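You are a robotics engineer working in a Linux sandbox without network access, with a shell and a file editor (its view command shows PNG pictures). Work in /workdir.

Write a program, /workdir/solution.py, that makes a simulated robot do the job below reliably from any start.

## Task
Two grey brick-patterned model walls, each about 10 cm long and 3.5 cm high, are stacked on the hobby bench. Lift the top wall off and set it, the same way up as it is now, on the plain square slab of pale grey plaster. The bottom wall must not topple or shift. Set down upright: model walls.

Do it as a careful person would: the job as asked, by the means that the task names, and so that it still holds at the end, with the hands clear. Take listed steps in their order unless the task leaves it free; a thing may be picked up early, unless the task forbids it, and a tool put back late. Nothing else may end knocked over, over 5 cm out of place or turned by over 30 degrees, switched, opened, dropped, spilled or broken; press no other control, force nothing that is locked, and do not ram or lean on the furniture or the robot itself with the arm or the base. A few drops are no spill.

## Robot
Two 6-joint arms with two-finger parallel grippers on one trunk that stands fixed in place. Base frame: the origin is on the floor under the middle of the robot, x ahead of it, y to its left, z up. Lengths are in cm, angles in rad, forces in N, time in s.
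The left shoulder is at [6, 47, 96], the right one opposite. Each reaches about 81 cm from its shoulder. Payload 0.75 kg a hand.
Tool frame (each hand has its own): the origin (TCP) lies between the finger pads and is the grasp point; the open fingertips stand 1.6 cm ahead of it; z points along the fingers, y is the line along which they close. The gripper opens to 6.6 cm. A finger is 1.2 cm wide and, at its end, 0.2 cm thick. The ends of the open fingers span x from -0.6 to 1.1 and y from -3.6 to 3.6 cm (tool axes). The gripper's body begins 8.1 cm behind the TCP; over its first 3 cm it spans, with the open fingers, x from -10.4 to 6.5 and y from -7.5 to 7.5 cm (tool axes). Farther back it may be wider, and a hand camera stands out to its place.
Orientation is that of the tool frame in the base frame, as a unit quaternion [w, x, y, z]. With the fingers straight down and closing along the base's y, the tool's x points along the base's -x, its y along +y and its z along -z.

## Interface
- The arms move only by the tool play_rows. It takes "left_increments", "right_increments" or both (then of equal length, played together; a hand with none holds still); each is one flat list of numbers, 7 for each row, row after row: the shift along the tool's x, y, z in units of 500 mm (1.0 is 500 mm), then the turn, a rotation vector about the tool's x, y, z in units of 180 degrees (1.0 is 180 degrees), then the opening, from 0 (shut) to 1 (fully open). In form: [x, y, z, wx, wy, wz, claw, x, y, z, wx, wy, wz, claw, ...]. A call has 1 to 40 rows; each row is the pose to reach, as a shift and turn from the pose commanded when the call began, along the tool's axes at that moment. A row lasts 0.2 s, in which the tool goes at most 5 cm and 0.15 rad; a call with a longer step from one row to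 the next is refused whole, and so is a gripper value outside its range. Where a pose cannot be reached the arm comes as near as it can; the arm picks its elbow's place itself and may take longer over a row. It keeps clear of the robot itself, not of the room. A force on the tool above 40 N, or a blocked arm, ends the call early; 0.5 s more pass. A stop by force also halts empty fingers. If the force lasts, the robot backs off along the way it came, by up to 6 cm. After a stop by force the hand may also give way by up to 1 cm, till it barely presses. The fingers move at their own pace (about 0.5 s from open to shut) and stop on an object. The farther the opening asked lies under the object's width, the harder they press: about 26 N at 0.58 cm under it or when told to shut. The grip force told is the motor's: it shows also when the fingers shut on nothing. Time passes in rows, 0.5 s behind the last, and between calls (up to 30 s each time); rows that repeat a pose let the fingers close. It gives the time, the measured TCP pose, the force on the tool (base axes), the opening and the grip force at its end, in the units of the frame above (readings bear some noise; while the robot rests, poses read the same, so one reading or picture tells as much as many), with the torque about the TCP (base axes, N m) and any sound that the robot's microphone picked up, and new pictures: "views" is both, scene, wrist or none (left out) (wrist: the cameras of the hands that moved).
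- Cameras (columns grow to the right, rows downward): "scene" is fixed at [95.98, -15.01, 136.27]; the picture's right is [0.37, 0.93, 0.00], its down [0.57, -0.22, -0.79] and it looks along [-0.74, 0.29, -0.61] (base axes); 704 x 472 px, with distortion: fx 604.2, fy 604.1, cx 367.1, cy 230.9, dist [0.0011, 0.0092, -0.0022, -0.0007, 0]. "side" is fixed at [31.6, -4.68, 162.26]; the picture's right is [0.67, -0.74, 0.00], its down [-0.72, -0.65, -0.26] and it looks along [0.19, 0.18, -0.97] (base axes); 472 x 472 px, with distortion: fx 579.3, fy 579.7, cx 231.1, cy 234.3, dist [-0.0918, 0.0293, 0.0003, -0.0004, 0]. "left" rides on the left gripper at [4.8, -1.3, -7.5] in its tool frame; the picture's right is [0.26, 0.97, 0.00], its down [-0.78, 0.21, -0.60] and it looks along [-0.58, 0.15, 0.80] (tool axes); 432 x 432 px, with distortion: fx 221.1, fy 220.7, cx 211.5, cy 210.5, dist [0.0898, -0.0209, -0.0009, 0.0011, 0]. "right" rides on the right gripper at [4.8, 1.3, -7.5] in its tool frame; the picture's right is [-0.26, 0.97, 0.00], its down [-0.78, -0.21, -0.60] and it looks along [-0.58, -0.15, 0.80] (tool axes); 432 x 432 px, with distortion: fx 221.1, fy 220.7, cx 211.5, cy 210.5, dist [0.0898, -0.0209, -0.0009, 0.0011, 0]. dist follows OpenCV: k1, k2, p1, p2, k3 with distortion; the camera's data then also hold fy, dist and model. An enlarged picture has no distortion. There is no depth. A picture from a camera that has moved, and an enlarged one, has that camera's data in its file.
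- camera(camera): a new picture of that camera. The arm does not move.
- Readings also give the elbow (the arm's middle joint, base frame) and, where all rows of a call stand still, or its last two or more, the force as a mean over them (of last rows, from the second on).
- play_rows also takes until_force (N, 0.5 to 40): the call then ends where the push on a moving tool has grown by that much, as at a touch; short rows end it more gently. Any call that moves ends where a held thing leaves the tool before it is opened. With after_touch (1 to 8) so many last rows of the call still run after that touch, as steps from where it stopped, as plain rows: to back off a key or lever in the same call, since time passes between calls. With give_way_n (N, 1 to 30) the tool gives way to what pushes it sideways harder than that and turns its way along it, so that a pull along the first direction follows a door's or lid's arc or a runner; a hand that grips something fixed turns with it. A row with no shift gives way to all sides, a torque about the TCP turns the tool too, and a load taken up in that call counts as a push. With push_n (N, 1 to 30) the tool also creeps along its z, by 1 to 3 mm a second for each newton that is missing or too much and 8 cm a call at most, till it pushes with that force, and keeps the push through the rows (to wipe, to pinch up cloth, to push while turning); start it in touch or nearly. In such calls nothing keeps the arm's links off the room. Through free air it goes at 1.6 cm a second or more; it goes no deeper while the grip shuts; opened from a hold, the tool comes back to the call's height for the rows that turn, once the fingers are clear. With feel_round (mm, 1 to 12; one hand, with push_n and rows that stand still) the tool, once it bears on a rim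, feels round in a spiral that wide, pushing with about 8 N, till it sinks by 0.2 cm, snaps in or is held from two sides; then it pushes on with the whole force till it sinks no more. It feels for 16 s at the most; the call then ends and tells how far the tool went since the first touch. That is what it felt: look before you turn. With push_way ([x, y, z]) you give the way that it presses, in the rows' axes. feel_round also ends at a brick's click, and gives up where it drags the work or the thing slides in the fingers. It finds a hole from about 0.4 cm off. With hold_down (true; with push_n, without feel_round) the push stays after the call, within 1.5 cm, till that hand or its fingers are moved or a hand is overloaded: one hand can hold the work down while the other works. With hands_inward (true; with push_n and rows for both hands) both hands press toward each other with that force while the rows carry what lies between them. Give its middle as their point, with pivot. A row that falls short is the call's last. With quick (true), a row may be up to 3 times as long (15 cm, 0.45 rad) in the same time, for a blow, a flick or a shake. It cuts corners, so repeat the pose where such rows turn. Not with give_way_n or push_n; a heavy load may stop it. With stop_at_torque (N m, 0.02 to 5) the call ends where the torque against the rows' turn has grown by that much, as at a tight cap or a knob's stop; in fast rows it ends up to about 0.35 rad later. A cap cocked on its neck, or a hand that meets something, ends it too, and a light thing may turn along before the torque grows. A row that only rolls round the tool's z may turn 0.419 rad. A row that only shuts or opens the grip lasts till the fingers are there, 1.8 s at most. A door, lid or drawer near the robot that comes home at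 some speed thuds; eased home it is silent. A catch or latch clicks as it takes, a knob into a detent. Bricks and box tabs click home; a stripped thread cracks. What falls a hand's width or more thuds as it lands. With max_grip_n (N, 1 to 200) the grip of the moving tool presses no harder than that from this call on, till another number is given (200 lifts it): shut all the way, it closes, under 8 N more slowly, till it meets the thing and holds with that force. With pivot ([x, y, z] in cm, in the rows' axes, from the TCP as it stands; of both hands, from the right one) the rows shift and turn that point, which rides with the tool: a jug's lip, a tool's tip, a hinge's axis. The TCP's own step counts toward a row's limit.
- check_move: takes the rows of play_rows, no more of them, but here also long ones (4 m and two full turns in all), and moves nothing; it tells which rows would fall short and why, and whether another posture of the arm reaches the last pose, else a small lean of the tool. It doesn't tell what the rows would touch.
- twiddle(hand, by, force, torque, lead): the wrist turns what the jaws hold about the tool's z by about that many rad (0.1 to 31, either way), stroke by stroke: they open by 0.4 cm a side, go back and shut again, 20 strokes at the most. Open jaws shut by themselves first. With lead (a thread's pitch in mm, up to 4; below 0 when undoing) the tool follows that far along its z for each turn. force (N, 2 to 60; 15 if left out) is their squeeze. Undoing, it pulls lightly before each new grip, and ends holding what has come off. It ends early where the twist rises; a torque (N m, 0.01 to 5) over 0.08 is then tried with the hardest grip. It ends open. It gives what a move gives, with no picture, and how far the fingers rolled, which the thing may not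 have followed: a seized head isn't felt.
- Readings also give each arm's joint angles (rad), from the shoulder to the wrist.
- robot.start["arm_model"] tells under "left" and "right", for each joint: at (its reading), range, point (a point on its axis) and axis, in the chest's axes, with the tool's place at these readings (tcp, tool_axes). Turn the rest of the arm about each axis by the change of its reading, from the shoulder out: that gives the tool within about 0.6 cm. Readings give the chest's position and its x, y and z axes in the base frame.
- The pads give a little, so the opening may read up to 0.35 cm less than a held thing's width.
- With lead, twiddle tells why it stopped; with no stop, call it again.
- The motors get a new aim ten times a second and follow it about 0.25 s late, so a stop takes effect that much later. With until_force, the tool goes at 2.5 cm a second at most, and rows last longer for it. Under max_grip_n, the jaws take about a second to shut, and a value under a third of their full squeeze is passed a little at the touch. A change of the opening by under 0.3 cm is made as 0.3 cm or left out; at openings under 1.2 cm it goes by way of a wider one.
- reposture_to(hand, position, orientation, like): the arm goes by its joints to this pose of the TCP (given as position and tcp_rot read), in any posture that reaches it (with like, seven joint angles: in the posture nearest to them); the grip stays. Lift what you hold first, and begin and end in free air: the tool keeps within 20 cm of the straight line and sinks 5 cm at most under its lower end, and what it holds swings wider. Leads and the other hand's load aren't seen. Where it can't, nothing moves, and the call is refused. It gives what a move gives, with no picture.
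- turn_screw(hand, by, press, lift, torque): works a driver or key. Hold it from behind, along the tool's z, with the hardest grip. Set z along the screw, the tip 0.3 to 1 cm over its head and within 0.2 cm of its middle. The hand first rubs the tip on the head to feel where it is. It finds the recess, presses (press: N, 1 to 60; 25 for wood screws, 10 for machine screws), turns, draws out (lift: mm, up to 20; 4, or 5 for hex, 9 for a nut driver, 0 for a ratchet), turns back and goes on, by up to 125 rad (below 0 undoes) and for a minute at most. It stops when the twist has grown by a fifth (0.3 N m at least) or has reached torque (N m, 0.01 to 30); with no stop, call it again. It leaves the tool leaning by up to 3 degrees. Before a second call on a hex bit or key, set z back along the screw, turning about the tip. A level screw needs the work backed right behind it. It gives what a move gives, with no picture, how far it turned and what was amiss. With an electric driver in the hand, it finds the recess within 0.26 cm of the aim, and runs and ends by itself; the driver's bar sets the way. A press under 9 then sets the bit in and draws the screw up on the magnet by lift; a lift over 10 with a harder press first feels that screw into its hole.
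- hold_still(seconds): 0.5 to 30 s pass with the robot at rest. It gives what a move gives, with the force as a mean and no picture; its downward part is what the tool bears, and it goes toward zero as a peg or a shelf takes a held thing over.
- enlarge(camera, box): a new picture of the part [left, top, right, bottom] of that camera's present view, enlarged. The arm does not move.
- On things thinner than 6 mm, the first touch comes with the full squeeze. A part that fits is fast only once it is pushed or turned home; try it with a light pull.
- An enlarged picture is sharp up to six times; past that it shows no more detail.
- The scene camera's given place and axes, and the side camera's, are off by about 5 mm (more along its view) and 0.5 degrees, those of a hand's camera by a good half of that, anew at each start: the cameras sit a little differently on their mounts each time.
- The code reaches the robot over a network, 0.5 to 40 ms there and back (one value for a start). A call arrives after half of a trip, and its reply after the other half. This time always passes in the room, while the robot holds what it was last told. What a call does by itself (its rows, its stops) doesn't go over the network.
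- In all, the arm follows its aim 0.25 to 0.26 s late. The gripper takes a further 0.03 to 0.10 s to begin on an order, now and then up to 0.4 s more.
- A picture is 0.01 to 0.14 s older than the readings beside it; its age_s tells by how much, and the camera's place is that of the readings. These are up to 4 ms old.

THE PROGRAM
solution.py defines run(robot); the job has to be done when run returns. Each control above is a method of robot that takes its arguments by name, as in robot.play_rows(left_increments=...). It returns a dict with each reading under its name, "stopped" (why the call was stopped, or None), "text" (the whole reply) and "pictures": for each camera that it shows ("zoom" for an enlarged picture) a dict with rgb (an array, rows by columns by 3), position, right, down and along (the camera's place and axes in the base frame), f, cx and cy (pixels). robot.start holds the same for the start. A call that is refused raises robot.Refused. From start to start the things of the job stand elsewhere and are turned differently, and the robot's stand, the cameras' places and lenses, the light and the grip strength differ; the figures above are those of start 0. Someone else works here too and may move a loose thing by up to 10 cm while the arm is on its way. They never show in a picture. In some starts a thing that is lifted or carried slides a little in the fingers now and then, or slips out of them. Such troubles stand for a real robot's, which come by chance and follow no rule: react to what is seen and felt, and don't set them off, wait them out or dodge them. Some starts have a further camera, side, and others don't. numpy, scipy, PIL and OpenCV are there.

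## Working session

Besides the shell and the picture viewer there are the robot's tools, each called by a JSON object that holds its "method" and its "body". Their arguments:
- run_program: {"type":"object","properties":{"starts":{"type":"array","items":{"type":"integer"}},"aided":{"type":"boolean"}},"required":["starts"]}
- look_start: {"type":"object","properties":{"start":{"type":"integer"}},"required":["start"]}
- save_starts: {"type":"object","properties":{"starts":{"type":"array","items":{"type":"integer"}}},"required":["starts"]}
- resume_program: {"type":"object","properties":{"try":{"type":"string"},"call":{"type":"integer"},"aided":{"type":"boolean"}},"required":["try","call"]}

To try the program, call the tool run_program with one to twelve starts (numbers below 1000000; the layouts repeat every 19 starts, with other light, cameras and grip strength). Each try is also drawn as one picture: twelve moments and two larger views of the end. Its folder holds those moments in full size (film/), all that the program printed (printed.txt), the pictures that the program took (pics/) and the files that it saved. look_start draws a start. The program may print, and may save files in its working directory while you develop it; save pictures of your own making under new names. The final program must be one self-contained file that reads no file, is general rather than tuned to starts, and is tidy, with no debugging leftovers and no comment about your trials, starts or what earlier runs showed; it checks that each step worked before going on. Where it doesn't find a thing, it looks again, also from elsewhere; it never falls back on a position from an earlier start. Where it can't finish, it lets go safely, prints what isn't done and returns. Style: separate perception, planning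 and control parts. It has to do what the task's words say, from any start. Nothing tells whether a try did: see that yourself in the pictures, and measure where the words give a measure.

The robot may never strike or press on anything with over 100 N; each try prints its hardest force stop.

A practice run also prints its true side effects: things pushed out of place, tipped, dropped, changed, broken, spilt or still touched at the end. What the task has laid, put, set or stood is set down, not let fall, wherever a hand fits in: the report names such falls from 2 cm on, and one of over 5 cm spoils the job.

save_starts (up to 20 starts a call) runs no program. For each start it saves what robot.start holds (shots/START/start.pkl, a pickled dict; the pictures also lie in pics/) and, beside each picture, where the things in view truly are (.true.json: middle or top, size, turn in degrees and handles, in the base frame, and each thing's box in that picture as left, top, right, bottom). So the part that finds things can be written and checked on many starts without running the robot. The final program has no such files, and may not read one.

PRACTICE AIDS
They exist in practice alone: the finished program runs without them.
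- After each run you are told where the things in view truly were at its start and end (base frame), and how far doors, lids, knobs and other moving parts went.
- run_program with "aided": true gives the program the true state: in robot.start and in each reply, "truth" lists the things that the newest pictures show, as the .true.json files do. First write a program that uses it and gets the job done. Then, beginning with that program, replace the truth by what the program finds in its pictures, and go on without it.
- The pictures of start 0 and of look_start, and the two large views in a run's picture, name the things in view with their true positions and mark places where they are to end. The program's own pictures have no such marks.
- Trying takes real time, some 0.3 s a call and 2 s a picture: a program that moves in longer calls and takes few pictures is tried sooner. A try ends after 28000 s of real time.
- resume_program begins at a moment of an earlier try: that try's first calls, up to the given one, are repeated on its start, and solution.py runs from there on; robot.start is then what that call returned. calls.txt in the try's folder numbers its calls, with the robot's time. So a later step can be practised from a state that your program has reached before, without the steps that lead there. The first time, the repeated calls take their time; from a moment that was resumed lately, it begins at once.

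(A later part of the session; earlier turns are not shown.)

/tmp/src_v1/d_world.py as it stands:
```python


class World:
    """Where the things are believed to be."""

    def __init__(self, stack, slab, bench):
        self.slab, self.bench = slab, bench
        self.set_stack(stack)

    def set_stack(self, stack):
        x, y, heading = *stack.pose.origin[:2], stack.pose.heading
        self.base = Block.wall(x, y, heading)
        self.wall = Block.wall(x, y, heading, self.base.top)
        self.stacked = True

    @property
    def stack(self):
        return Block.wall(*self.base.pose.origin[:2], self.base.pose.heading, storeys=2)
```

```bash
cd /workdir && cat src/c_find.py
```

```text
# The edge of a finger as the hand camera sees it: tool x, distance outward from the pad, tool z.
FINGER_EDGE = np.array([[1.29, 1.48, -0.97], [0.76, 0.10, 1.82], [-0.25, 0.06, 1.72], [-1.55, 0.42, -1.97]])


def finger_edges(opening):
    return [(FINGER_EDGE + [0, opening / 2, 0]) * [1, side, 1] for side in (-1, 1)]


def calibrate_mount(picture, mount, opening):
    """Correct a hand camera's pose in the tool frame by where it sees the fingers.
    Returns the pose and the share of the fingers' edges that was found."""
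    view = View(picture, mount)
    points, tangents, outward = [], [], []
    for edge in finger_edges(opening):
        for a, b, count in zip(edge, edge[1:], (12, 4, 12)):
            for share in np.arange(1, count + 1) / (count + 1):
                points.append(a + share * (b - a)), tangents.append(unit(b - a))
                outward.append(points[-1] - edge.mean(0))
    points, tangents = np.array(points), np.array(tangents)

    def marks(motion, reach):
        at, along = motion.place(points), tangents @ motion.axes.T
        normals = unit(np.cross(along, at - view.eye))
        normals *= np.sign((normals * outward).sum(1, keepdims=True))
        return (at, normals, *view.find_edges(at, along, normals, reach, "finger"), np.full(len(at), 4.0))

    spread = np.diag([0.3] * 3 + [0.005] * 3) ** 2
    vector, agreed = align(view, marks, view.eye, spread, reaches=(18, 14, 10, 6, 3, 2, 2))
    return small_motion(vector, view.eye).inverse() @ mount, agreed


def hide_fingers(view, tool, opening):
    for edge in finger_edges(opening):
        roots = edge[[0, 3]] + 0.8 * (edge[[0, 3]] - edge[[1, 2]])
        view.hide(tool.place(np.vstack([edge, roots])))


def outline_contrast(view, grey, block, others, motions, margin, bright=None):
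    """For each motion of the block, how much greyer it is just inside its outline than outside.
    Given the picture's brightness, a step in that counts too."""
    eyes = np.einsum("nji,nj->ni", motions.axes, view.eye - motions.origin)[:, None]
    points, _, normals, rim = block.outline(eyes, 1.4 if bright is None else 0.9)
    step = normals * margin * np.linalg.norm(points - eyes, axis=-1, keepdims=True) / view.focal[0]
    inner, outer = (view.project(motions.place(points + side * step)) for side in (-1, 1))
    valid = view.sees(inner) & view.sees(outer)
    within = view.read(grey, inner)
    contrast = within - view.read(grey, outer)
    for other in others:
        contrast = np.where(other.in_line(eyes, points + step), 0.5 * within, contrast)
    if bright is not None:
        a, b = view.read(bright, inner), view.read(bright, outer)
        contrast = contrast + 0.4 * within * np.minimum(np.abs(a - b) / (a + b + 30) / 0.12, 1)
    return (np.where(valid, contrast, 0.3) * rim).sum(1) / np.maximum(rim.sum(1), 1e-6)


def joint_contrast(view, grey, grooves, block, motions):
    """For each motion of the block, how clearly the picture shows grooves between plain grey bricks."""
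    points, _, angles, pitches = block.joints(view.eye, 0.6)
    if not len(points):
        return 0.0
    on, before, after = (view.project(motions.place(points + share * pitches)) for share in (0.0, -0.5, 0.5))
    bricks = np.minimum(view.read(grey, before), view.read(grey, after))
    contrast = view.read(grooves, on) - np.maximum(view.read(grooves, before), view.read(grooves, after))
    return np.average(bricks * (0.2 + contrast), axis=1, weights=angles)


def block_marks(view, block, others):
    """The function that `align` needs for a block: its silhouette and its joints."""
    spacing = float(np.clip(6 * view.pixel_size(block.pose.origin)[0], 0.25, 1.0))

    def marks(motion, reach):
        moved = block.moved(motion)
        points, tangents, normals, angles = moved.outline(view.eye, spacing)
        used = (angles > 0) & view.sees(view.project(points))
        points, tangents, normals, angles = points[used], tangents[used], normals[used], angles[used]
        offsets, clarity = view.find_edges(points, tangents, normals, reach, "rim")
        for other in others:
            outside = points + 3 * normals * view.pixel_size(points)
            angles = np.where(other.moved(motion).in_line(view.eye, outside, 0.2), 0.4 * angles, angles)
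        found = [(points, normals, offsets, clarity, angles * view.focal[0])]
        points, tangents, angles, pitches = moved.joints(view.eye, spacing)
        normals = unit(np.cross(tangents, points - view.eye))
        gaps = np.abs((normals * pitches).sum(1)) / view.pixel_size(points)[:, 0]
        used = (gaps > max(2.5 * reach, 6)) & view.sees(view.project(points))
        points, tangents, normals = points[used], tangents[used], normals[used]
        offsets, clarity = view.find_edges(points, tangents, normals, reach, "joint")
        found.append((points, normals, offsets, clarity, angles[used] * view.focal[0]))
        return tuple(np.concatenate(part) for part in zip(*found))

    return marks


def doubt(shift, angle, heading, lever):
    """Covariance of a block's motion: a shift, a turn about a point `lever` short of
    its middle, and a turn of its own about the vertical."""
    effect = np.eye(6)
    effect[:3, 3:] = np.cross(np.eye(3), lever).T
    spread = effect @ np.diag([shift] * 3 + [angle] * 3) ** 2 @ effect.T
    spread[5, 5] += heading ** 2
    return spread


def measure(view, block, others, spread):
    """The pose of a block that lies within `spread` of where it is expected.
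    Returns the motion that brings it there and the share of its edges that was found."""
    pivot, stiffness = block.pose.origin, np.linalg.inv(spread)
    images = view.greyness(), view.bright, view.grooves()

    def merit(vectors, margin):
        motions = small_motion(vectors, pivot)
        grey, bright, grooves = (cv2.GaussianBlur(image, (0, 0), 0.6 * margin) for image in images)
        return (outline_contrast(view, grey, block, others, motions, margin, bright)
                + joint_contrast(view, grey, np.minimum(grooves * margin / 2, 1), block, motions)
                - 0.006 * ((vectors @ stiffness) * vectors).sum(1))

    random = np.random.default_rng(0)
    mean, scatter = np.zeros(6), 1.5 * spread
    for margin in (9, 7, 5, 4, 3, 2.5, 2):
        vectors = random.multivariate_normal(mean, scatter, 800)
        best = vectors[np.argsort(-merit(vectors, margin))[:30]]
        mean, scatter = best.mean(0), 1.5 * np.cov(best.T) + 0.002 * spread
    marks = block_marks(view, block, others)
    vectors, agreed = map(np.array, zip(*(align(view, marks, pivot, spread, start) for start in (mean, best[0], None))))
    choice = np.argmax(agreed + merit(vectors, 2.5))
    return small_motion(vectors[choice], pivot), agreed[choice]


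def slide_doubt(wall, contact):
    """Covariance of a held wall's motion: it may slide between the pads and pivot on them."""
    axes, lever = wall.pose.axes, wall.pose.origin - contact
    effect = np.block([[axes, np.cross(axes.T, lever).T], [np.zeros((3, 3)), axes]])
    return effect @ np.diag([0.5, 0.06, 0.7, 0.015, 0.12, 0.015]) ** 2 @ effect.T


def body_points(block):
    shares = np.array(list(product(np.linspace(-0.4, 0.4, 5), repeat=3)))
    return block.pose.place(shares * block.size)


def proposals(view, block, middle, extent):
    """Up to four places, within `extent` (x, y) of a point, where the picture looks most like the block."""
    grey = view.greyness()
    model = block.at(Pose(block.pose.origin * UP, block.pose.axes))
    spots = np.mgrid[-extent[0]:extent[0]:0.7, -extent[1]:extent[1]:0.7, 0:1].reshape(3, -1).T + middle * FLAT
    spots = spots[(spots[:, 0] < FARTHEST_X) & (view.read(grey, view.project(spots + model.pose.origin)) > 0.5)]
    if not len(spots):
        return []
    period = np.pi / 2 if block.size[0] == block.size[1] else np.pi
    turns = np.arange(-period / 2, period / 2 - 0.01, np.pi / 16)
    soft, margin = cv2.GaussianBlur(grey, (0, 0), 1.5), 0.55 / view.pixel_size(spots.mean(0) + model.pose.origin)[0]
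    scores = np.array([outline_contrast(view, soft, model, [], Pose.level(spots, np.full(len(spots), angle)), margin)
                       for angle in turns])
    found = []
    while len(found) < 4 and scores.max() > 0.3:
        angle, spot = np.unravel_index(np.argmax(scores), scores.shape)
        found.append(model.moved(Pose.level(spots[spot], turns[angle])))
        scores[:, np.linalg.norm(spots - spots[spot], axis=1) < 4.0] = 0
    return found


def search(view, block, middle=WORK_MIDDLE, extent=WORK_EXTENT):
    """The best likeness of a level block in a picture taken from afar, as (score, block)."""
    grey, best = view.greyness(), (0.0, None)
    for guess in proposals(view, block, middle, extent):
        found, agreed = settle_on_bench(view, guess)
        best = max(best, (likeness(view, grey, found, agreed), found), key=first)
    return best


def evidence(view, block, others, agreed):
    """0 to about 1: how well a near picture bears out a fitted block."""
    grey, pixels = view.greyness(), view.project(body_points(block))
    seen = view.sees(pixels)
    if seen.mean() < 0.2:
        return 0.0
    rim = outline_contrast(view, grey, block, others, STILL[None], 2.5, view.bright)[0]
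    return (2 * agreed + rim + view.read(grey, pixels[seen]).mean()) / 4


@dataclass(frozen=True)
class Fit:
    """Where a hand camera sees a block, from which guess, and how sure that is."""
    guess: Block
    seen: Pose
    own_turn: float
    score: float


def fit(view, guess, others, tool, shift, angle, heading):
    """Measure a block, allowing for a shift and a turn of the hand and for a turn of the block."""
    motion, agreed = measure(view, guess, others, doubt(shift, angle, heading, guess.pose.origin - tool.origin))
    seen = guess.moved(motion)
    own_turn = wrap(seen.pose.heading - guess.pose.heading) * heading ** 2 / (heading ** 2 + angle ** 2)
    return Fit(guess, seen.pose, own_turn, evidence(view, seen, others, agreed))


def locate(view, block, others, tool):
    """The best fit of a block: where it is expected, unless it is clearly somewhere else nearby."""
    best = fit(view, block, others, tool, 1.2, 0.05, 0.03)
    least = best.score + 0.05
    for guess in proposals(view, block, block.pose.origin, (MOVE_RANGE, MOVE_RANGE)) if best.score < 0.95 else []:
        if all(other.distance(guess.pose.origin) > 0.5 for other in others):
            rival = fit(view, guess, others, tool, 1.0, 0.04, 0.15)
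            if rival.score > least:
                best, least = rival, rival.score
    return best


def settle_on_bench(view, block, others=()):
    """Refine the place and heading of a block in a fixed camera's picture."""
    spread = np.diag([1.0, 1.0, 1e-3, 1e-4, 1e-4, 0.2]) ** 2
    vector, agreed = align(view, block_marks(view, block, others), block.pose.origin, spread)
    return block.moved(small_motion(vector, block.pose.origin)), agreed


def likeness(view, grey, block, agreed):
    """0 to 1: how well the picture shows a grey thing with this block's outline.
    The slab must also be pale and plain."""
    pixels = view.project(body_points(block))
    seen = view.sees(pixels)
    if seen.mean() < 0.4:
        return 0.0
    rim = outline_contrast(view, grey, block, [], STILL[None], 2.0)[0]
    score = view.read(grey, pixels[seen]).mean() * (rim + agreed) / 2
    if block.bricks:
        return score
    top = block.pose.place(np.mgrid[-3.5:3.6:0.5, -3.5:3.6:0.5, 0:1].reshape(3, -1).T + UP * block.size[2] / 2)
    pixels = view.project(top)
    level = view.read(view.bright, pixels[view.sees(pixels)])
    if len(level) < 30:
        return 0.0
    pale = np.clip((np.median(level) / view.wood()[0] - 0.65) / 0.25, 0, 1)
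    plain = np.clip((0.16 - np.mean(np.abs(level / np.median(level) - 1))) / 0.08, 0, 1)
    return pale * plain * (score + 0.5) / 1.5


class ClearBench:
    """A map of how far each place on the bench is from its front edge and from other things."""
    CELL = 0.5
    CORNER = np.array([36.0, -60.0])
    SHAPE = (100, 240)

    def __init__(self, views, blocks):
        """The blocks are the known things on the bench.  What any one view shows bare is no clutter."""
        cells = np.indices(self.SHAPE).transpose(1, 2, 0) * self.CELL + self.CORNER
        points = np.dstack([cells, np.full(self.SHAPE, BENCH_Z)])
        shown, bare = np.zeros(self.SHAPE, bool), np.zeros(self.SHAPE, bool)
        edges = [(0.2, 0.0, min(block.corners()[:, 0].min() for block in blocks) - 1.0)]
        for view in views:
            seen = view.sees(view.project(points))
            for block in blocks:
                seen &= ~block.in_line(view.eye, points, 1.2)
            timber, benchlike = self.classify(view, points[seen])
            shown |= seen
            bare[seen] |= timber
            step, slope, edge = self.front_edge(cells[seen], benchlike)
            edges.append((step, slope, edge + BENCH_THICKNESS * max(edge - view.eye[0], 0) / (view.eye[2] - BENCH_Z)))
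        _, slope, edge = max(edges)
        clutter = cv2.morphologyEx((shown & ~bare).astype(np.uint8), cv2.MORPH_OPEN, np.ones((2, 2), np.uint8))
        inside = cells[..., 0] > edge + slope * cells[..., 1]
        self.room = cv2.distanceTransform(inside & (1 - clutter), cv2.DIST_L2, 5) * self.CELL

    @staticmethod
    def classify(view, points):
        """For each point, whether it looks like wood, and how much more like the bench than the redder floor."""
        pixels = view.project(points)
        red, green, blue = view.read(view.rgb, pixels).T
        bright, chroma = view.wood()
        hue = (red - green) / np.maximum(red - blue, 1)
        coloured = (view.read(view.greyness(), pixels) < 0.5) & (red > 0.3 * bright)
        middle = coloured & (np.abs(points[:, 0] - 64) < 8) & (red - blue > 0.7 * chroma)
        redder = hue - (np.median(hue[middle]) if middle.any() else 0.4)
        glare = (red + green + blue) / 3 > min(1.1 * bright, 225)
        return glare | coloured & (np.abs(redder) < 0.35), np.where(coloured, np.clip(1 - redder / 0.2, 0, 1), glare)

    @staticmethod
    def front_edge(cells, benchlike):
        """The straight line across which the picture changes most from floor to bench: the change, slope and x."""
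        x, y = cells.T
        lines = []
        for slope in np.linspace(-0.12, 0.12, 25):
            bands = np.digitize(x - slope * y, np.arange(40.0, 64.0, 0.25))
            counts, sums = (np.convolve(np.bincount(bands, values, 97)[1:96], np.ones(6), "valid")
                            for values in (None, benchlike))
            means = sums / np.maximum(counts, 1)
            steps = (means[6:] - means[:-6]) * (np.minimum(counts[6:], counts[:-6]) > 120)
            lines.append((steps.max() - abs(slope), slope, 41.5 + 0.25 * np.argmax(steps)))
        return max(lines)

    def at(self, points):
        return View.read(self.room, ((points[..., :2] - self.CORNER) / self.CELL)[..., ::-1])
```

```bash
cd /workdir && cat src/d_world.py src/e_plan.py
```

```text
@dataclass
class World:
    """Where the things are believed to be: the top wall, the bottom wall, the slab and the clear bench."""
    wall: Block
    base: Block
    slab: Block
    bench: ClearBench
    stacked: bool = True

    @staticmethod
    def split(stack):
        """The top and the bottom wall of a stack."""
        x, y, heading = *stack.pose.origin[:2], stack.pose.heading
        return Block.wall(x, y, heading, BENCH_Z + WALL_SIZE[2]), Block.wall(x, y, heading)

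    @property
    def target(self):
        """What a camera is to look for to find the wall: while it is on the stack, the whole stack."""
        if not self.stacked:
            return self.wall
        return Block.wall(*self.base.pose.origin[:2], self.base.pose.heading, storeys=2)

    @target.setter
    def target(self, block):
        self.wall, self.base = self.split(block) if self.stacked else (block, self.base)

    @property
    def wall_on_slab(self):
        x, y, z = self.slab.pose.local(self.wall.pose.origin)
        return max(abs(x), abs(y)) < 2.5 and abs(z - (SLAB_SIZE[2] + WALL_SIZE[2]) / 2) < 0.5


class Observer:
    """Takes the pictures and keeps the world, and each arm's knowledge of its own hand, up to date."""
    FOUND_AFAR, SURE_AFAR, FOUND_NEAR = 0.55, 0.78, 0.65
    CAMERA_ERROR = 4.0

    def __init__(self, robot, arms):
        self.robot, self.arms = robot, arms
        self.fixed = [name for name in ("scene", "side") if name in robot.start["pictures"]]
        self.world = None
        self.anchored = set()
        self.last_seen = {}

    def fixed_views(self):
        """New pictures of the fixed cameras, without the arms, as (camera, view)."""
        for camera in self.fixed:
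            view = View(self.robot.camera(camera=camera)["pictures"][camera])
            for arm in self.arms:
                arm.hide_in(view)
            yield camera, view

    def survey(self, views):
        """Find the stack and the slab, going through the views until both are beyond doubt."""
        models = {"stack": Block.wall(storeys=2), "slab": Block.slab()}
        finds = {name: [] for name in models}
        for camera, view in views:
            for name, model in models.items():
                score, block = search(view, model)
                finds[name].append((score, block, view))
                if score > self.SURE_AFAR:
                    self.last_seen[camera, name] = block
            best = {name: max(found, key=first) for name, found in finds.items()}
            if len(finds["slab"]) >= len(self.fixed) and min(map(first, best.values())) > self.SURE_AFAR:
                break
        for name in models:
            if first(best[name]) < self.FOUND_AFAR:
                raise Unfinished(f"the {name} is nowhere to be seen")
        stack, slab = (block for _, block, _ in best.values())
        matched = []
        for score, block, view in finds["stack"]:
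            if score >= self.FOUND_AFAR and block.pose.apart(stack.pose)[0] < self.CAMERA_ERROR:
                view.camera = view.camera.shifted(stack.pose.origin - block.pose.origin)
                matched.append(view)
        self.world = World(*World.split(stack), slab, ClearBench(matched, [stack, slab]))
        return self.world

    def notice_moves(self):
        """Look with the fixed cameras whether someone has moved the stack or the slab.  Returns their names."""
        world, views, moved = self.world, list(self.fixed_views()), []
        for name, block in [("stack", world.target), ("slab", world.slab)][not world.stacked:]:
            reports = [self.compare(camera, view, name, block) for camera, view in views]
            elsewhere = max(reports, key=first)[1]
            if elsewhere:
                setattr(world, "target" if name == "stack" else name, elsewhere)
                moved.append(name)
        return moved

    def compare(self, camera, view, name, block):
        """How clearly a camera sees a thing, and its new place if the camera last saw it elsewhere."""
        score, seen = search(view, block, block.pose.origin, (MOVE_RANGE, MOVE_RANGE))
        if score < self.SURE_AFAR:
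            return score, None
        before = self.last_seen.get((camera, name))
        self.last_seen[camera, name] = seen
        shift = seen.pose.origin - (before or block).pose.origin
        if np.linalg.norm(shift) < (1.5 if before else self.CAMERA_ERROR):
            return score, None
        return score, block.at(Pose(block.pose.origin + shift, seen.pose.axes))

    def sight(self, arm, view, block, others, close=False):
        """Find a block in a hand camera's view, or None.  Since it stands at a known height and
        lean, the picture also tells how the hand truly lies."""
        found = fit(view, block, others, arm.tool, 0.25, 0.015, 0.005) if close else None
        if not close or found.score < self.FOUND_NEAR:
            found = locate(view, block, others, arm.tool)
        if found.score < self.FOUND_NEAR:
            return None
        pose = Pose(found.seen.origin, about(UP, found.own_turn) @ found.guess.pose.axes)
        tool = pose @ found.seen.inverse() @ arm.tool
        back = (arm.tool.origin - tool.origin) * FLAT + (block.pose.origin - pose.origin) * UP
        arm.is_at(tool.shifted(back))
        return block.at(pose.shifted(back + self.anchor(arm, block.pose.origin - pose.origin - back)))

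    def anchor(self, arm, drift):
        """At an arm's first sighting, a small drift is the cameras' disagreement and not a move of the thing."""
        if arm in self.anchored or np.linalg.norm(drift) > self.CAMERA_ERROR:
            drift = np.zeros(3)
        for other in set(self.arms) - self.anchored:
            other.shift = other.shift + drift
        self.anchored.add(arm)
        return drift

    def sight_wall(self, arm, close=False):
        """Measure the standing wall with the hand camera.  Returns how far it is from where it was expected."""
        world, before = self.world, self.world.wall
        block = self.sight(arm, arm.view(), world.target, [world.slab, world.base][:2 - world.stacked], close)
        if block is None:
            raise Lost("the wall is not where it was")
        world.target = block
        return world.wall.pose.apart(before.pose)[0]

    def sight_slab(self, arm, close=False):
        """Measure the slab with the hand camera.  Returns whether it is seen."""
        world = self.world
        slab = self.sight(arm, arm.view(), world.slab, [world.base] + [world.wall] * (arm.held is None), close)
        world.slab = slab or world.slab
        return slab is not None

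    def sight_hold(self, arm):
        """Make sure that the wall is in the fingers, and measure how it has slid in them."""
        if not arm.feels_wall():
            raise Lost("the wall is not in the fingers")
        view, wall, others = arm.view(whole=True), arm.load, [self.world.base, self.world.slab]
        motion, agreed = measure(view, wall, others, slide_doubt(wall, arm.tool.place(PAD_AHEAD * UP)))
        if agreed > 0.5:
            arm.held = (motion @ wall.pose).inverse() @ arm.tool

    def base_stands(self, views):
        """Whether any of the views shows the bottom wall standing in its place."""
        base = self.world.base
        extent = (self.CAMERA_ERROR, self.CAMERA_ERROR)
        return any(search(view, base, base.pose.origin, extent)[0] > self.FOUND_AFAR for _, view in views)


# ================================================================== planning

TILTS = np.radians(np.arange(30, 61, 3))
OFFSETS = np.array([0.0, 0.7, 1.4, 2.1])
SKEWS = np.radians([0] + [side * angle for angle in (2, 4, 6, 9, 12, 15, 19, 24, 30) for side in (1, -1)])
LEAST_SLACK = 0.4
CARRY_GAP = 2.3

# Points on the hand, in the tool frame: the open fingers, and the front of the gripper's body.
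FINGER_POINTS = np.array([[x, side * y, z] for side in (-1, 1)
                          for x, y, z in ((0.8, 3.6, 1.8), (1.3, 4.8, -1.0), (1.8, 5.5, -4.5))])
BODY_POINTS = np.array([[x, share * y, z] for share in (-1.0, -0.5, 0.0, 0.5, 1.0)
                        for x, y, z in ((2.5, 7.5, -8.1), (6.5, 3.5, -8.1), (6.5, 3.5, -11.1))])
WALL_LINE = np.linspace(-0.42, 0.42, 5)[:, None] * WALL_SIZE[0] * AHEAD
HALF_TURN = Pose.level(np.zeros(3), np.pi)


def hold(tilt, offset, skew=0.0):
    """The tool in the wall's frame: it points along the wall and down, closes across it,
    and its pads meet at half the wall's height, `offset` short of the middle."""
    axes = about(UP, skew) @ about(LEFT, np.pi - tilt)
    return Pose(-np.multiply.outer(offset, AHEAD) - PAD_AHEAD * axes[..., 2], axes)


def lack(value, enough, scale):
    """The cost of a value that falls short of what is enough."""
    return (np.maximum(enough - value, 0.0) / scale) ** 2


def strain(arm, tools, obstacles):
    """What each of these tool poses costs in reach, joint travel and nearness to things."""
    read = arm.as_read(tools)
    slack = arm.chain.slack(read)
    cost = np.full(slack.shape, np.inf)
    near = slack >= LEAST_SLACK
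    tools, slack, joints = tools[near], slack[near], arm.chain.joints(read[near])
    travel = np.minimum(joints - arm.chain.limits[:, 0], arm.chain.limits[:, 1] - joints)[:, [0, 1, 3, 4, 5]].min(1)
    body = tools.place(BODY_POINTS)
    room = body[..., 2].min(1) - BENCH_Z
    for block in obstacles:
        room = np.minimum(room, block.distance(np.concatenate([body, tools.place(FINGER_POINTS)], 1)).min(1))
    total = (lack(slack, 3.0, 0.8) + lack(slack, 2.0, 0.4) + lack(joints[:, 4], 0.6, 0.22) + lack(travel, 0.5, 0.15)
             + lack(-np.abs(joints[:, 3]), -1.9, 0.3) + lack(room, 2.5, 0.8) + lack(room, 1.6, 0.25))
    cost[near] = np.where((travel > 0.05) & (joints[:, 4] > 0.15) & (room > 0.3), total, np.inf)
    return cost


def crowding(walls, obstacles, bench=None):
    """What each of these poses of the wall costs in nearness to things and to the bench's edge."""
    line = walls.place(WALL_LINE)
    room = np.full(line.shape[:-2], 10.0)
    if bench is not None:
        room = np.minimum(bench.at(line).min(-1), bench.at(walls.origin) - 1.0)
    for block in obstacles:
        flat = line * FLAT + block.pose.origin[2] * UP
        room = np.minimum(room, block.distance(flat).min(-1))
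    return np.where(room > 1.6, lack(room, 5.0, 1.4) + lack(room, 2.4, 0.25), np.inf)


def slab_places(world):
    """Poses of the wall on the slab, with their costs: best in the middle and across the corners."""
    steps = np.array([0.0, -0.6, 0.6, -1.2, 1.2])
    x, y, heading = (a.ravel() for a in np.meshgrid(steps, steps, np.radians(np.arange(-180, 180, 4))))
    middle = world.slab.pose.origin + (SLAB_SIZE[2] + WALL_SIZE[2]) / 2 * UP
    walls = Pose.level(middle + np.column_stack([x, y, 0 * x]), heading)
    askew = wrap(heading - world.slab.pose.heading - np.pi / 4, np.pi / 2)
    cost = 2.0 * (x * x + y * y) + 0.8 * askew ** 2 + np.minimum(crowding(walls, [world.base]), 6.0)
    return walls, cost


def bench_places(world):
    """Poses of the wall on the clear bench between the arms, with their costs."""
    x, y, heading = np.mgrid[46:68:1.0, -24:24:1.2, -np.pi:np.pi - 0.01:np.pi / 24].reshape(3, -1)
    walls = Pose.level(np.column_stack([x, y, 0 * x + BENCH_Z + WALL_SIZE[2] / 2]), heading)
    cost = crowding(walls, [world.base, world.slab], world.bench)
    return walls[np.isfinite(cost)], cost[np.isfinite(cost)]


@dataclass(frozen=True, eq=False)
class Grasp:
    """Which arm takes the wall, from which end, and the tool's pose in the wall's frame."""
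    arm: object
    far_end: bool
    tilt: float
    offset: float
    skew: float

    def squared(self, wall):
        """The wall's frame once the fingers have closed on it, with x pointing away from the hand."""
        return wall @ Pose.level(np.zeros(3), np.pi * self.far_end + self.skew)

    @property
    def loose_opening(self):
        """An opening at which the fingers are just clear of the wall."""
        return WALL_SIZE[1] + 1.0 + 4.0 * abs(self.skew)

    def tool(self, wall):
        return (wall @ HALF_TURN if self.far_end else wall) @ hold(self.tilt, self.offset, self.skew)


def grip_cost(tilt, offset):
    return ((tilt - np.radians(39)) / np.radians(11)) ** 2 + 2.8 * offset ** 2


def skew_cost(skew, stacked):
    """Fingers that close askew turn the wall, which on the stack drags at the bottom wall."""
    return np.abs(skew) / 0.03 + lack(-np.abs(skew), -0.17, 0.06) if stacked else np.abs(skew) / 0.1


def best_grasps(arm, world):
    """For each tilt and offset, the cheapest way for this arm to take the wall, with its cost."""
    stacked = world.wall.pose.origin[2] > world.base.top
    obstacles = [block for block in (world.base, world.slab) if block.distance(world.wall.pose.origin) > 2.5]
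    ends, skews = np.meshgrid([False, True], SKEWS)
    ends, skews = ends.ravel(), skews.ravel()
    found = []
    for tilt, offset in product(TILTS, OFFSETS):
        tools = world.wall.pose @ Pose.level(np.zeros((len(ends), 3)), np.pi * ends) @ hold(tilt, offset + 0 * skews, skews)
        cost = strain(arm, tools, obstacles) + skew_cost(skews, stacked)
        best = np.argmin(cost)
        if np.isfinite(cost[best]):
            found.append((cost[best] + grip_cost(tilt, offset), Grasp(arm, ends[best], tilt, offset, skews[best])))
    return sorted(found, key=first)


def onward_costs(arm, world, walls):
    """What it costs this arm to take the wall from each of these poses to the slab."""
    places, costs = slab_places(world)
    best = np.full(len(walls.origin), np.inf)
    for tilt, offset in product(TILTS[1::2], OFFSETS[::2]):
        finish = (costs + strain(arm, places @ hold(tilt, offset), [world.base])).min() + grip_cost(tilt, offset)
        for end, skew in product((STILL, HALF_TURN), (0.0, -0.2, 0.2, -0.4, 0.4) if np.isfinite(finish) else ()):
            tools = walls @ end @ hold(tilt, offset, skew)
            best = np.minimum(best, finish + skew_cost(skew, False) + strain(arm, tools, [world.base, world.slab]))
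    return best


@dataclass(frozen=True, eq=False)
class Place:
    """A pose for the wall; one on the slab is kept in the slab's frame, so that it follows new sightings."""
    cost: float
    on_slab: bool = False
    local: Pose = STILL

    def pose(self, world):
        return world.slab.pose @ self.local if self.on_slab else self.local


class Destinations:
    """Where an arm can leave the wall: on the slab, or on the bench for the other arm."""
    RELAY_COST, DEAD_END_COST = 8.0, 60.0

    def __init__(self, arm, partner, world):
        self.arm, self.partner, self.world = arm, partner, world
        self.on_slab = slab_places(world)

    @cached_property
    def on_bench(self):
        walls, costs = bench_places(self.world)
        reached = self.arm.chain.slack(walls @ hold(TILTS[-1], OFFSETS[-1])) > -3.0
        walls, costs = walls[reached], costs[reached]
        dead_end = self.DEAD_END_COST + self.world.slab.distance(walls.origin)
        return walls, costs + self.RELAY_COST + np.minimum(onward_costs(self.partner, self.world, walls), dead_end)

    def best(self, held, heading):
        """The cheapest place, given the tool's pose in the wall's frame and the wall's heading."""
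        base, slab = self.world.base, self.world.slab
        cost, wall = self.cheapest(*self.on_slab, held, heading, [base])
        options = [Place(cost, True, slab.pose.inverse() @ wall)]
        if cost > self.RELAY_COST:
            cost, wall = self.cheapest(*self.on_bench, held, heading, [base, slab])
            options.append(Place(cost, False, wall))
        return min(options, key=lambda place: place.cost)

    def cheapest(self, walls, costs, held, heading, obstacles):
        if not len(costs):
            return np.inf, STILL
        costs = costs + strain(self.arm, walls @ held, obstacles) + 0.6 * np.abs(wrap(walls.heading - heading))
        return costs.min(), walls[np.argmin(costs)]


def choose_grasp(arms, world, at_hand=None):
    """The grasp that begins the cheapest way to the slab, or None.  An arm that is at hand is favoured."""
    least, choice = np.inf, None
    for arm, partner in (arms[::-1], arms) if at_hand is arms[1] else (arms, arms[::-1]):
        destinations = Destinations(arm, partner, world)
        for cost, grasp in best_grasps(arm, world):
            cost += 100.0 * (at_hand is partner)
            if cost < least:
                cost += destinations.best(hold(grasp.tilt, grasp.offset), grasp.squared(world.wall.pose).heading).cost
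                if cost < least:
                    least, choice = cost, grasp
    return choice


def stand_off(tool, back, up):
    """The tool's pose, drawn back level and raised."""
    return tool.shifted(up * UP - back * unit(tool.axes[:, 2] * FLAT))


def eased(count):
    """Shares of a way, from above 0 to 1, with a gentle start and end."""
    even = np.arange(1, count + 1) / count
    return even - 0.6 * np.sin(2 * np.pi * even) / (2 * np.pi)


def carry_path(chain, start, goal, held, obstacles):
    """Tool poses that take the held wall to a goal, level and low, with the wrist on a straight line."""
    distance, angle = start.apart(goal)
    tools, needs = [], []
    for share in eased(int(max(distance / 0.9, angle / 0.06)) + 2):
        tool = start.toward(goal, share)
        wrist = (1 - share) * chain.wrist(start) + share * chain.wrist(goal)
        tools.append(tool.shifted((wrist - chain.wrist(tool)) * FLAT))
        needs.append(lift_needed(tools[-1], held, obstacles))
    places = np.array([tool.origin for tool in tools])
    lifts = (np.array(needs) - 0.5 * np.linalg.norm(places[:, None] - places, axis=-1)).max(1)
    return [tool.shifted(lift * UP) for tool, lift in zip(tools, lifts)]


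def lift_needed(tool, held, obstacles):
    """How much higher the hand and the wall must be to pass over the obstacles."""
    wall = Block.wall().at(tool @ held.inverse())
    points = np.vstack([wall.corners(), wall.pose.place(WALL_LINE - WALL_SIZE[2] / 2 * UP),
                        tool.place(np.vstack([BODY_POINTS, FINGER_POINTS]))])
    lift = 0.0
    for block in obstacles:
        over = block.distance(points * FLAT + block.pose.origin[2] * UP) < 2.5
        lift = max(lift, block.top + CARRY_GAP - points[over, 2].min(initial=np.inf))
    return lift
```

```bash
cd /workdir && cat src/f_arm.py src/g_job.py
```

```text
# =================================================================== control

class Arm:
    """One arm: moves it along paths and knows where its fingers truly are.

    The joints stick, so each is aimed a little beyond its goal, by a lead that is
    learnt for either direction.  The fingers lie off their reading by `flex`, in the
    tool frame, and by `shift`; both come from the hand camera.
    """
    SAG = np.array([0.0, 0.015, 0.0, 0.0, 0.005, 0.0])
    PLAY = np.array([0.004, 0.041, 0.0115, 0.004, 0.0075, 0.002])
    LOAD = np.array([0.0, 0.006, 0.001, 0.0, 0.001, 0.0])
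    ENCODER_STEP = 0.0015
    STRETCHED, STALLS = 2.5, 6

    def __init__(self, robot, side):
        self.robot, self.side = robot, side
        self.chain = Chain(robot.start, side)
        self.reading = robot.start
        self.command = None
        self.way = np.ones(6)
        self.middle, self.goal = -self.SAG, self.joints
        self.opening = FULL_OPENING
        self.shift, self.flex = np.zeros(3), STILL
        self.held = None
        picture = robot.start["pictures"].get(side) or robot.camera(camera=side)["pictures"][side]
        self.mount = self.tool.inverse() @ View(picture).camera
        self.calibrated = self.calibrate(picture)

    # ------------------------------------------------------------ readings

    @property
    def joints(self):
        return np.array(self.reading[self.side + "_joint angles"])[Chain.MOVING]

    @property
    def width(self):
        return self.reading[self.side + "_grip_width"]

    @property
    def tool(self):
        return self.as_true(self.joints)

    @property
    def load(self):
        """The held wall, where it is now."""
        return Block.wall().at(self.tool @ self.held.inverse())

    def feels_wall(self):
        return self.opening == 0.0 and abs(self.width - WALL_SIZE[1]) < 0.6

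    def as_true(self, joints):
        return (self.chain.tool(joints) @ self.flex).shifted(self.shift)

    def as_read(self, tool):
        return tool.shifted(-self.shift) @ self.flex.inverse()

    def is_at(self, tool):
        """Take note that the fingers truly are in this pose."""
        self.flex = self.chain.tool(self.joints).inverse() @ tool.shifted(-self.shift)

    def calibrate(self, picture):
        mount, agreed = calibrate_mount(picture, self.mount, self.width)
        if agreed > 0.7:
            self.mount = mount
        return agreed > 0.7

    def view(self, whole=False):
        """A new picture of the hand camera: whole, or without the fingers and what they hold."""
        picture = self.robot.camera(camera=self.side)["pictures"][self.side]
        if not self.calibrated and self.held is None:
            self.calibrated = self.calibrate(picture)
        view = View(picture, self.tool @ self.mount)
        if not whole:
            hide_fingers(view, self.tool, self.width)
            if self.held is not None:
                view.hide(self.load.corners())
        return view

    def hide_in(self, view):
        """Leave this arm out of another camera's picture."""
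        cube = 5.0 * np.array(list(product((-1, 1), repeat=3)))
        tool = self.tool
        ends = [self.chain.shoulder, self.chain.elbow(self.joints), self.chain.wrist(tool), tool.place(-13.0 * UP)]
        for inner, outer in zip(ends, ends[1:]):
            view.hide(np.vstack([inner + cube, outer + cube]))
        view.hide(tool.place(np.array(list(product((-10.4, 4.0), (-7.5, 7.5), (-8.0, -14.0))))))
        for fingers in np.split(FINGER_POINTS, 2):
            view.hide(tool.place(np.vstack([fingers, fingers * [-1, 0.8, 1], fingers - 4 * UP])), 5)
        if self.held is not None:
            view.hide(self.load.corners(), 5)

    # --------------------------------------------------------------- moves

    def take_command(self):
        """Command the present pose outright, since rows count from the pose last commanded."""
        joints = self.joints + self.middle
        pose = self.chain.drawn_in(self.chain.tool(joints), LEAST_SLACK / 2)
        x, y, z, w = Rotation.from_matrix(pose.axes).as_quat()
        self.reading = self.robot.reposture_to(hand=self.side, position=pose.origin.tolist(), orientation=[w, x, y, z],
                                               like=np.insert(joints, 2, 0.0).tolist())
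        self.command, self.goal = pose, self.joints

    def play_poses(self, poses):
        """Command these poses one a row, in finer rows where they lie too far apart."""
        rows, last = [], self.command
        for pose in poses:
            distance, angle = last.apart(pose)
            count = int(max(distance / 4.5, angle / 0.14)) + 1
            rows += [last.toward(pose, (k + 1) / count) for k in range(count)]
            last = pose
        for begin in range(0, len(rows), 40):
            steps = [self.command.inverse() @ pose for pose in rows[begin:begin + 40]]
            numbers = [[*step.origin / 50, *turn_of(step.axes) / np.pi, self.opening / FULL_OPENING] for step in steps]
            self.reading = self.robot.play_rows(**{self.side + "_increments": np.ravel(numbers).tolist()})
            self.command = self.command @ steps[-1]
            if self.reading["stopped"]:
                self.command, self.goal = None, self.joints
                raise Setback(self.reading["stopped"])

    def follow(self, path, learn=True):
        """Go through these joint angles, one set a row.  In a stretched arm the joints' own
        friction can read as a great force; such a stop is passed by going on from there."""
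        for stops_left in range(self.STALLS, -1, -1):
            try:
                return self.drive(path, learn)
            except Setback:
                stretched = self.chain.slack(self.chain.tool(self.joints)) < self.STRETCHED
                if not (stops_left and stretched and (self.held is None or self.feels_wall())):
                    raise
                path = path[np.argmin(np.linalg.norm(np.subtract(path, self.joints), axis=1)):]

    def drive(self, path, learn):
        if self.command is None:
            self.take_command()
        path = np.vstack([self.goal, path])
        ways = np.sign(np.diff(path, axis=0))
        moving = (np.ptp(path, axis=0) > self.ENCODER_STEP) | (ways == self.way).all(0)
        path, ways = np.where(moving, path, path[0]), np.where(moving, ways, self.way)
        aims = path + self.middle - (self.held is not None) * self.LOAD + np.vstack([ways[0], ways]) * self.PLAY / 2
        self.play_poses([self.chain.tool(aim) for aim in [*aims, aims[-1]]])
        self.goal, self.way = path[-1], ways[-1]
        if learn:
            missing = 0.75 * np.clip(self.goal - self.joints, -0.025, 0.025)
            self.middle, self.goal = self.middle + missing, self.goal - missing

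    def joints_for(self, tool):
        return self.chain.joints(self.chain.drawn_in(self.as_read(tool), LEAST_SLACK / 2))

    def swing(self, tool):
        """Go to a pose through free air, all joints in step."""
        start, goal = self.goal, self.joints_for(tool)
        count = int(np.max(np.abs(goal - start) / [0.04, 0.04, 0.06, 0.1, 0.1, 0.1])) + 2
        self.follow(start + eased(count)[:, None] * (goal - start))

    def glide(self, tool, pace=0.8, learn=True):
        """Go to a pose in a straight line, by about `pace` cm a row."""
        start = self.as_true(self.goal)
        distance, angle = start.apart(tool)
        shares = eased(int(max(distance, 15 * angle) / pace) + 1)
        self.follow([self.joints_for(start.toward(tool, share)) for share in shares], learn)

    def settle(self, tool, within=0.15):
        """Close in on a pose, and make sure that the arm has got near it."""
        for _ in range(3):
            distance, angle = self.tool.apart(tool)
            if max(distance, 8 * angle) < within:
                return
            self.glide(tool)
        if self.tool.apart(tool)[0] > 0.7:
            raise Setback(f"the {self.side} hand doesn't get to its place")

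    def grip(self, opening):
        if self.command is None:
            self.take_command()
        self.opening = opening
        self.play_poses([self.command] * 3)

    def relax(self):
        """Stop pressing: aim the joints at where they are."""
        self.goal = self.joints
        self.play_poses([self.chain.tool(self.goal + self.middle)] * 2)

    def rise(self, height):
        """Back off upward until the fingers are at this height."""
        tool = self.tool
        climb = height - tool.origin[2]
        if climb > 0.5:
            self.glide(tool.shifted(climb * (UP - 0.5 * tool.axes[:, 2] * FLAT)), pace=1.2)

    def travel(self, tool):
        """Go to a pose that is well above the bench, by way of free air."""
        if self.tool.apart(tool)[0] > 4.0:
            self.rise(min(BENCH_Z + 15.0, tool.origin[2]))
        self.swing(tool)

    def park(self):
        home = Pose(self.chain.shoulder + [27.0, 5.0 * self.chain.sign, 10.0], about(LEFT, np.pi))
        if self.tool.apart(home)[0] > 6.0:
            self.travel(home)

    def overlook(self):
        """Hold the hand camera high over this arm's half of the work area."""
        self.travel(Pose(WORK_MIDDLE + [-16.0, -14.0 * self.chain.sign, 28.0], about(LEFT, np.pi - 0.45)))


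class Job:
    """The steps of the job, each checked before the next, and the ways back from a setback."""
    ROUNDS = 8
    FAR, NEAR = (10.0, 8.0), (3.0, 3.5)
    HOVER, TOUCH_LAG = 2.5, 0.45

    def __init__(self, robot):
        self.arms = [Arm(robot, side) for side in ("left", "right")]
        self.observer = Observer(robot, self.arms)
        self.world = None

    @property
    def partner(self):
        return self.arms[self.arm is self.arms[0]]

    def do(self):
        self.world = self.observer.survey(self.outlooks())
        setback = None
        for _ in range(self.ROUNDS):
            try:
                if setback:
                    self.recover(setback)
                    setback = None
                if self.arm.held is None and self.world.wall_on_slab:
                    return self.finish()
                if self.arm.held is None:
                    self.take()
                self.deliver()
            except Setback as trouble:
                print(f"Setback: {trouble}.")
                setback = trouble
        raise Unfinished("there were too many setbacks")

    def outlooks(self):
        """Views of the bench from afar, each from elsewhere or with the arms out of the way."""
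        yield from self.observer.fixed_views()
        for arm in self.arms:
            arm.park()
        yield from self.observer.fixed_views()
        for arm in self.arms:
            arm.overlook()
            yield arm.side, arm.view()
            arm.park()

    # -------------------------------------------------------------- taking

    def plan_grasp(self, at_hand=None):
        grasp = choose_grasp(self.arms, self.world, at_hand)
        if grasp is None:
            raise Unfinished("no arm can bring the wall to the slab")
        if at_hand not in (None, grasp.arm):
            raise Setback("the wall is out of this arm's reach")
        return grasp

    def look_at_wall(self, close=False):
        if self.observer.sight_wall(self.arm, close) > (1.0 if close else 2.5):
            raise Setback("the wall has been moved")

    def take(self):
        """Approach in stages, with a look at each, grip the wall and lift it."""
        world, grasp = self.world, self.plan_grasp()
        arm = self.arm = grasp.arm
        self.partner.park()
        arm.travel(stand_off(grasp.tool(world.wall.pose), *self.FAR))
        if "stack" in self.observer.notice_moves():
            raise Setback("the stack has been moved")
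        self.look_at_wall()
        arm.glide(stand_off(self.plan_grasp(arm).tool(world.wall.pose), *self.NEAR), pace=1.2)
        self.look_at_wall()
        grasp = self.plan_grasp(arm)
        arm.settle(stand_off(grasp.tool(world.wall.pose), *self.NEAR), within=0.4)
        arm.settle(grasp.tool(world.wall.pose), within=0.2)
        self.look_at_wall(close=True)
        arm.settle(grasp.tool(world.wall.pose))
        arm.grip(grasp.loose_opening)
        arm.grip(0.0)
        if not arm.feels_wall():
            raise Lost("the fingers did not close on the wall")
        arm.held, world.stacked = grasp.squared(world.wall.pose).inverse() @ arm.tool, False
        arm.glide(arm.tool.shifted(CARRY_GAP * UP), pace=0.5)

    # ---------------------------------------------------------- delivering

    def deliver(self):
        """Carry the wall to the slab, or to the bench for the other arm, and stand it there."""
        arm, world, observer = self.arm, self.world, self.observer
        observer.sight_hold(arm)
        observer.notice_moves()
        for _ in range(4):
            place = self.plan_place()
            self.carry(place)
            observer.sight_hold(arm)
            if "slab" in observer.notice_moves():
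                continue
            if not place.on_slab:
                break
            if not observer.sight_slab(arm):
                raise Setback("the slab is not where it was")
            if arm.load.pose.apart(place.pose(world).shifted(self.HOVER * UP))[0] < 1.5:
                break
        else:
            raise Setback("the slab is hard to come at")
        arm.glide(place.pose(world).shifted(1.5 * UP) @ arm.held)
        observer.sight_hold(arm)
        if place.on_slab:
            observer.sight_slab(arm, close=True)
        self.set_down(place.pose(world))
        self.let_go()
        self.look_at_result(place)

    def plan_place(self):
        arm = self.arm
        place = Destinations(arm, self.partner, self.world).best(arm.held, arm.load.pose.heading)
        if not np.isfinite(place.cost):
            raise Unfinished("there is no place within reach to stand the wall")
        return place

    def carry(self, place):
        arm, world = self.arm, self.world
        goal = place.pose(world).shifted(self.HOVER * UP) @ arm.held
        path = carry_path(arm.chain, arm.as_true(arm.goal), goal, arm.held, [world.base, world.slab])
        arm.follow([arm.joints_for(tool) for tool in path])

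    def set_down(self, place):
        """Lower the wall in small steps till the arm stops following: then the wall is borne."""
        arm = self.arm
        goal = place @ arm.held
        arm.glide(goal.shifted(UP))
        for height in np.arange(0.6, -2.0, -0.3):
            arm.glide(goal.shifted(height * UP), learn=False)
            reached = arm.tool.origin[2] - goal.origin[2]
            if reached - height > self.TOUCH_LAG and reached < 0.9:
                arm.relax()
                self.world.wall = self.world.wall.at(place)
                return
        raise Setback("nothing bears the wall where it should")

    def let_go(self):
        """Open gently and draw the fingers back from the wall."""
        arm = self.arm
        arm.grip(WALL_SIZE[1] + 0.8)
        arm.grip(FULL_OPENING)
        arm.held = None
        arm.glide(stand_off(arm.tool, 3.0, 4.0))
        arm.glide(stand_off(arm.tool, 7.0, 5.0), pace=1.2)

    def look_at_result(self, place):
        self.observer.sight_wall(self.arm)
        if place.on_slab:
            self.observer.sight_slab(self.arm)

    # -------------------------------------------------- setbacks and the end

    def recover(self, setback):
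        arm = self.arm
        if arm.held is not None and arm.feels_wall():
            arm.rise(arm.tool.origin[2] + 1.5)
            return
        if arm.held is not None:
            self.world.wall, arm.held = arm.load, None
        arm.grip(FULL_OPENING)
        arm.rise(BENCH_Z + 14.0)
        if isinstance(setback, Lost):
            arm.glide(stand_off(arm.tool, 4.0, 0.0))
            arm.view()
            list(self.observer.fixed_views())
            raise Unfinished("lost")

    def finish(self):
        self.arm.park()
        if not self.observer.base_stands(self.outlooks()):
            print("The bottom wall can't be seen standing in its place.")
        print("The top wall stands on the slab.")

    def give_up(self):
        """Put down what is held and take the hands away."""


def run(robot):
    job = Job(robot)
    try:
        job.do()
    except (Unfinished, Setback, robot.Refused) as reason:
        print(f"Not done: the top wall does not stand on the slab, since {reason}.")
        job.give_up()
```

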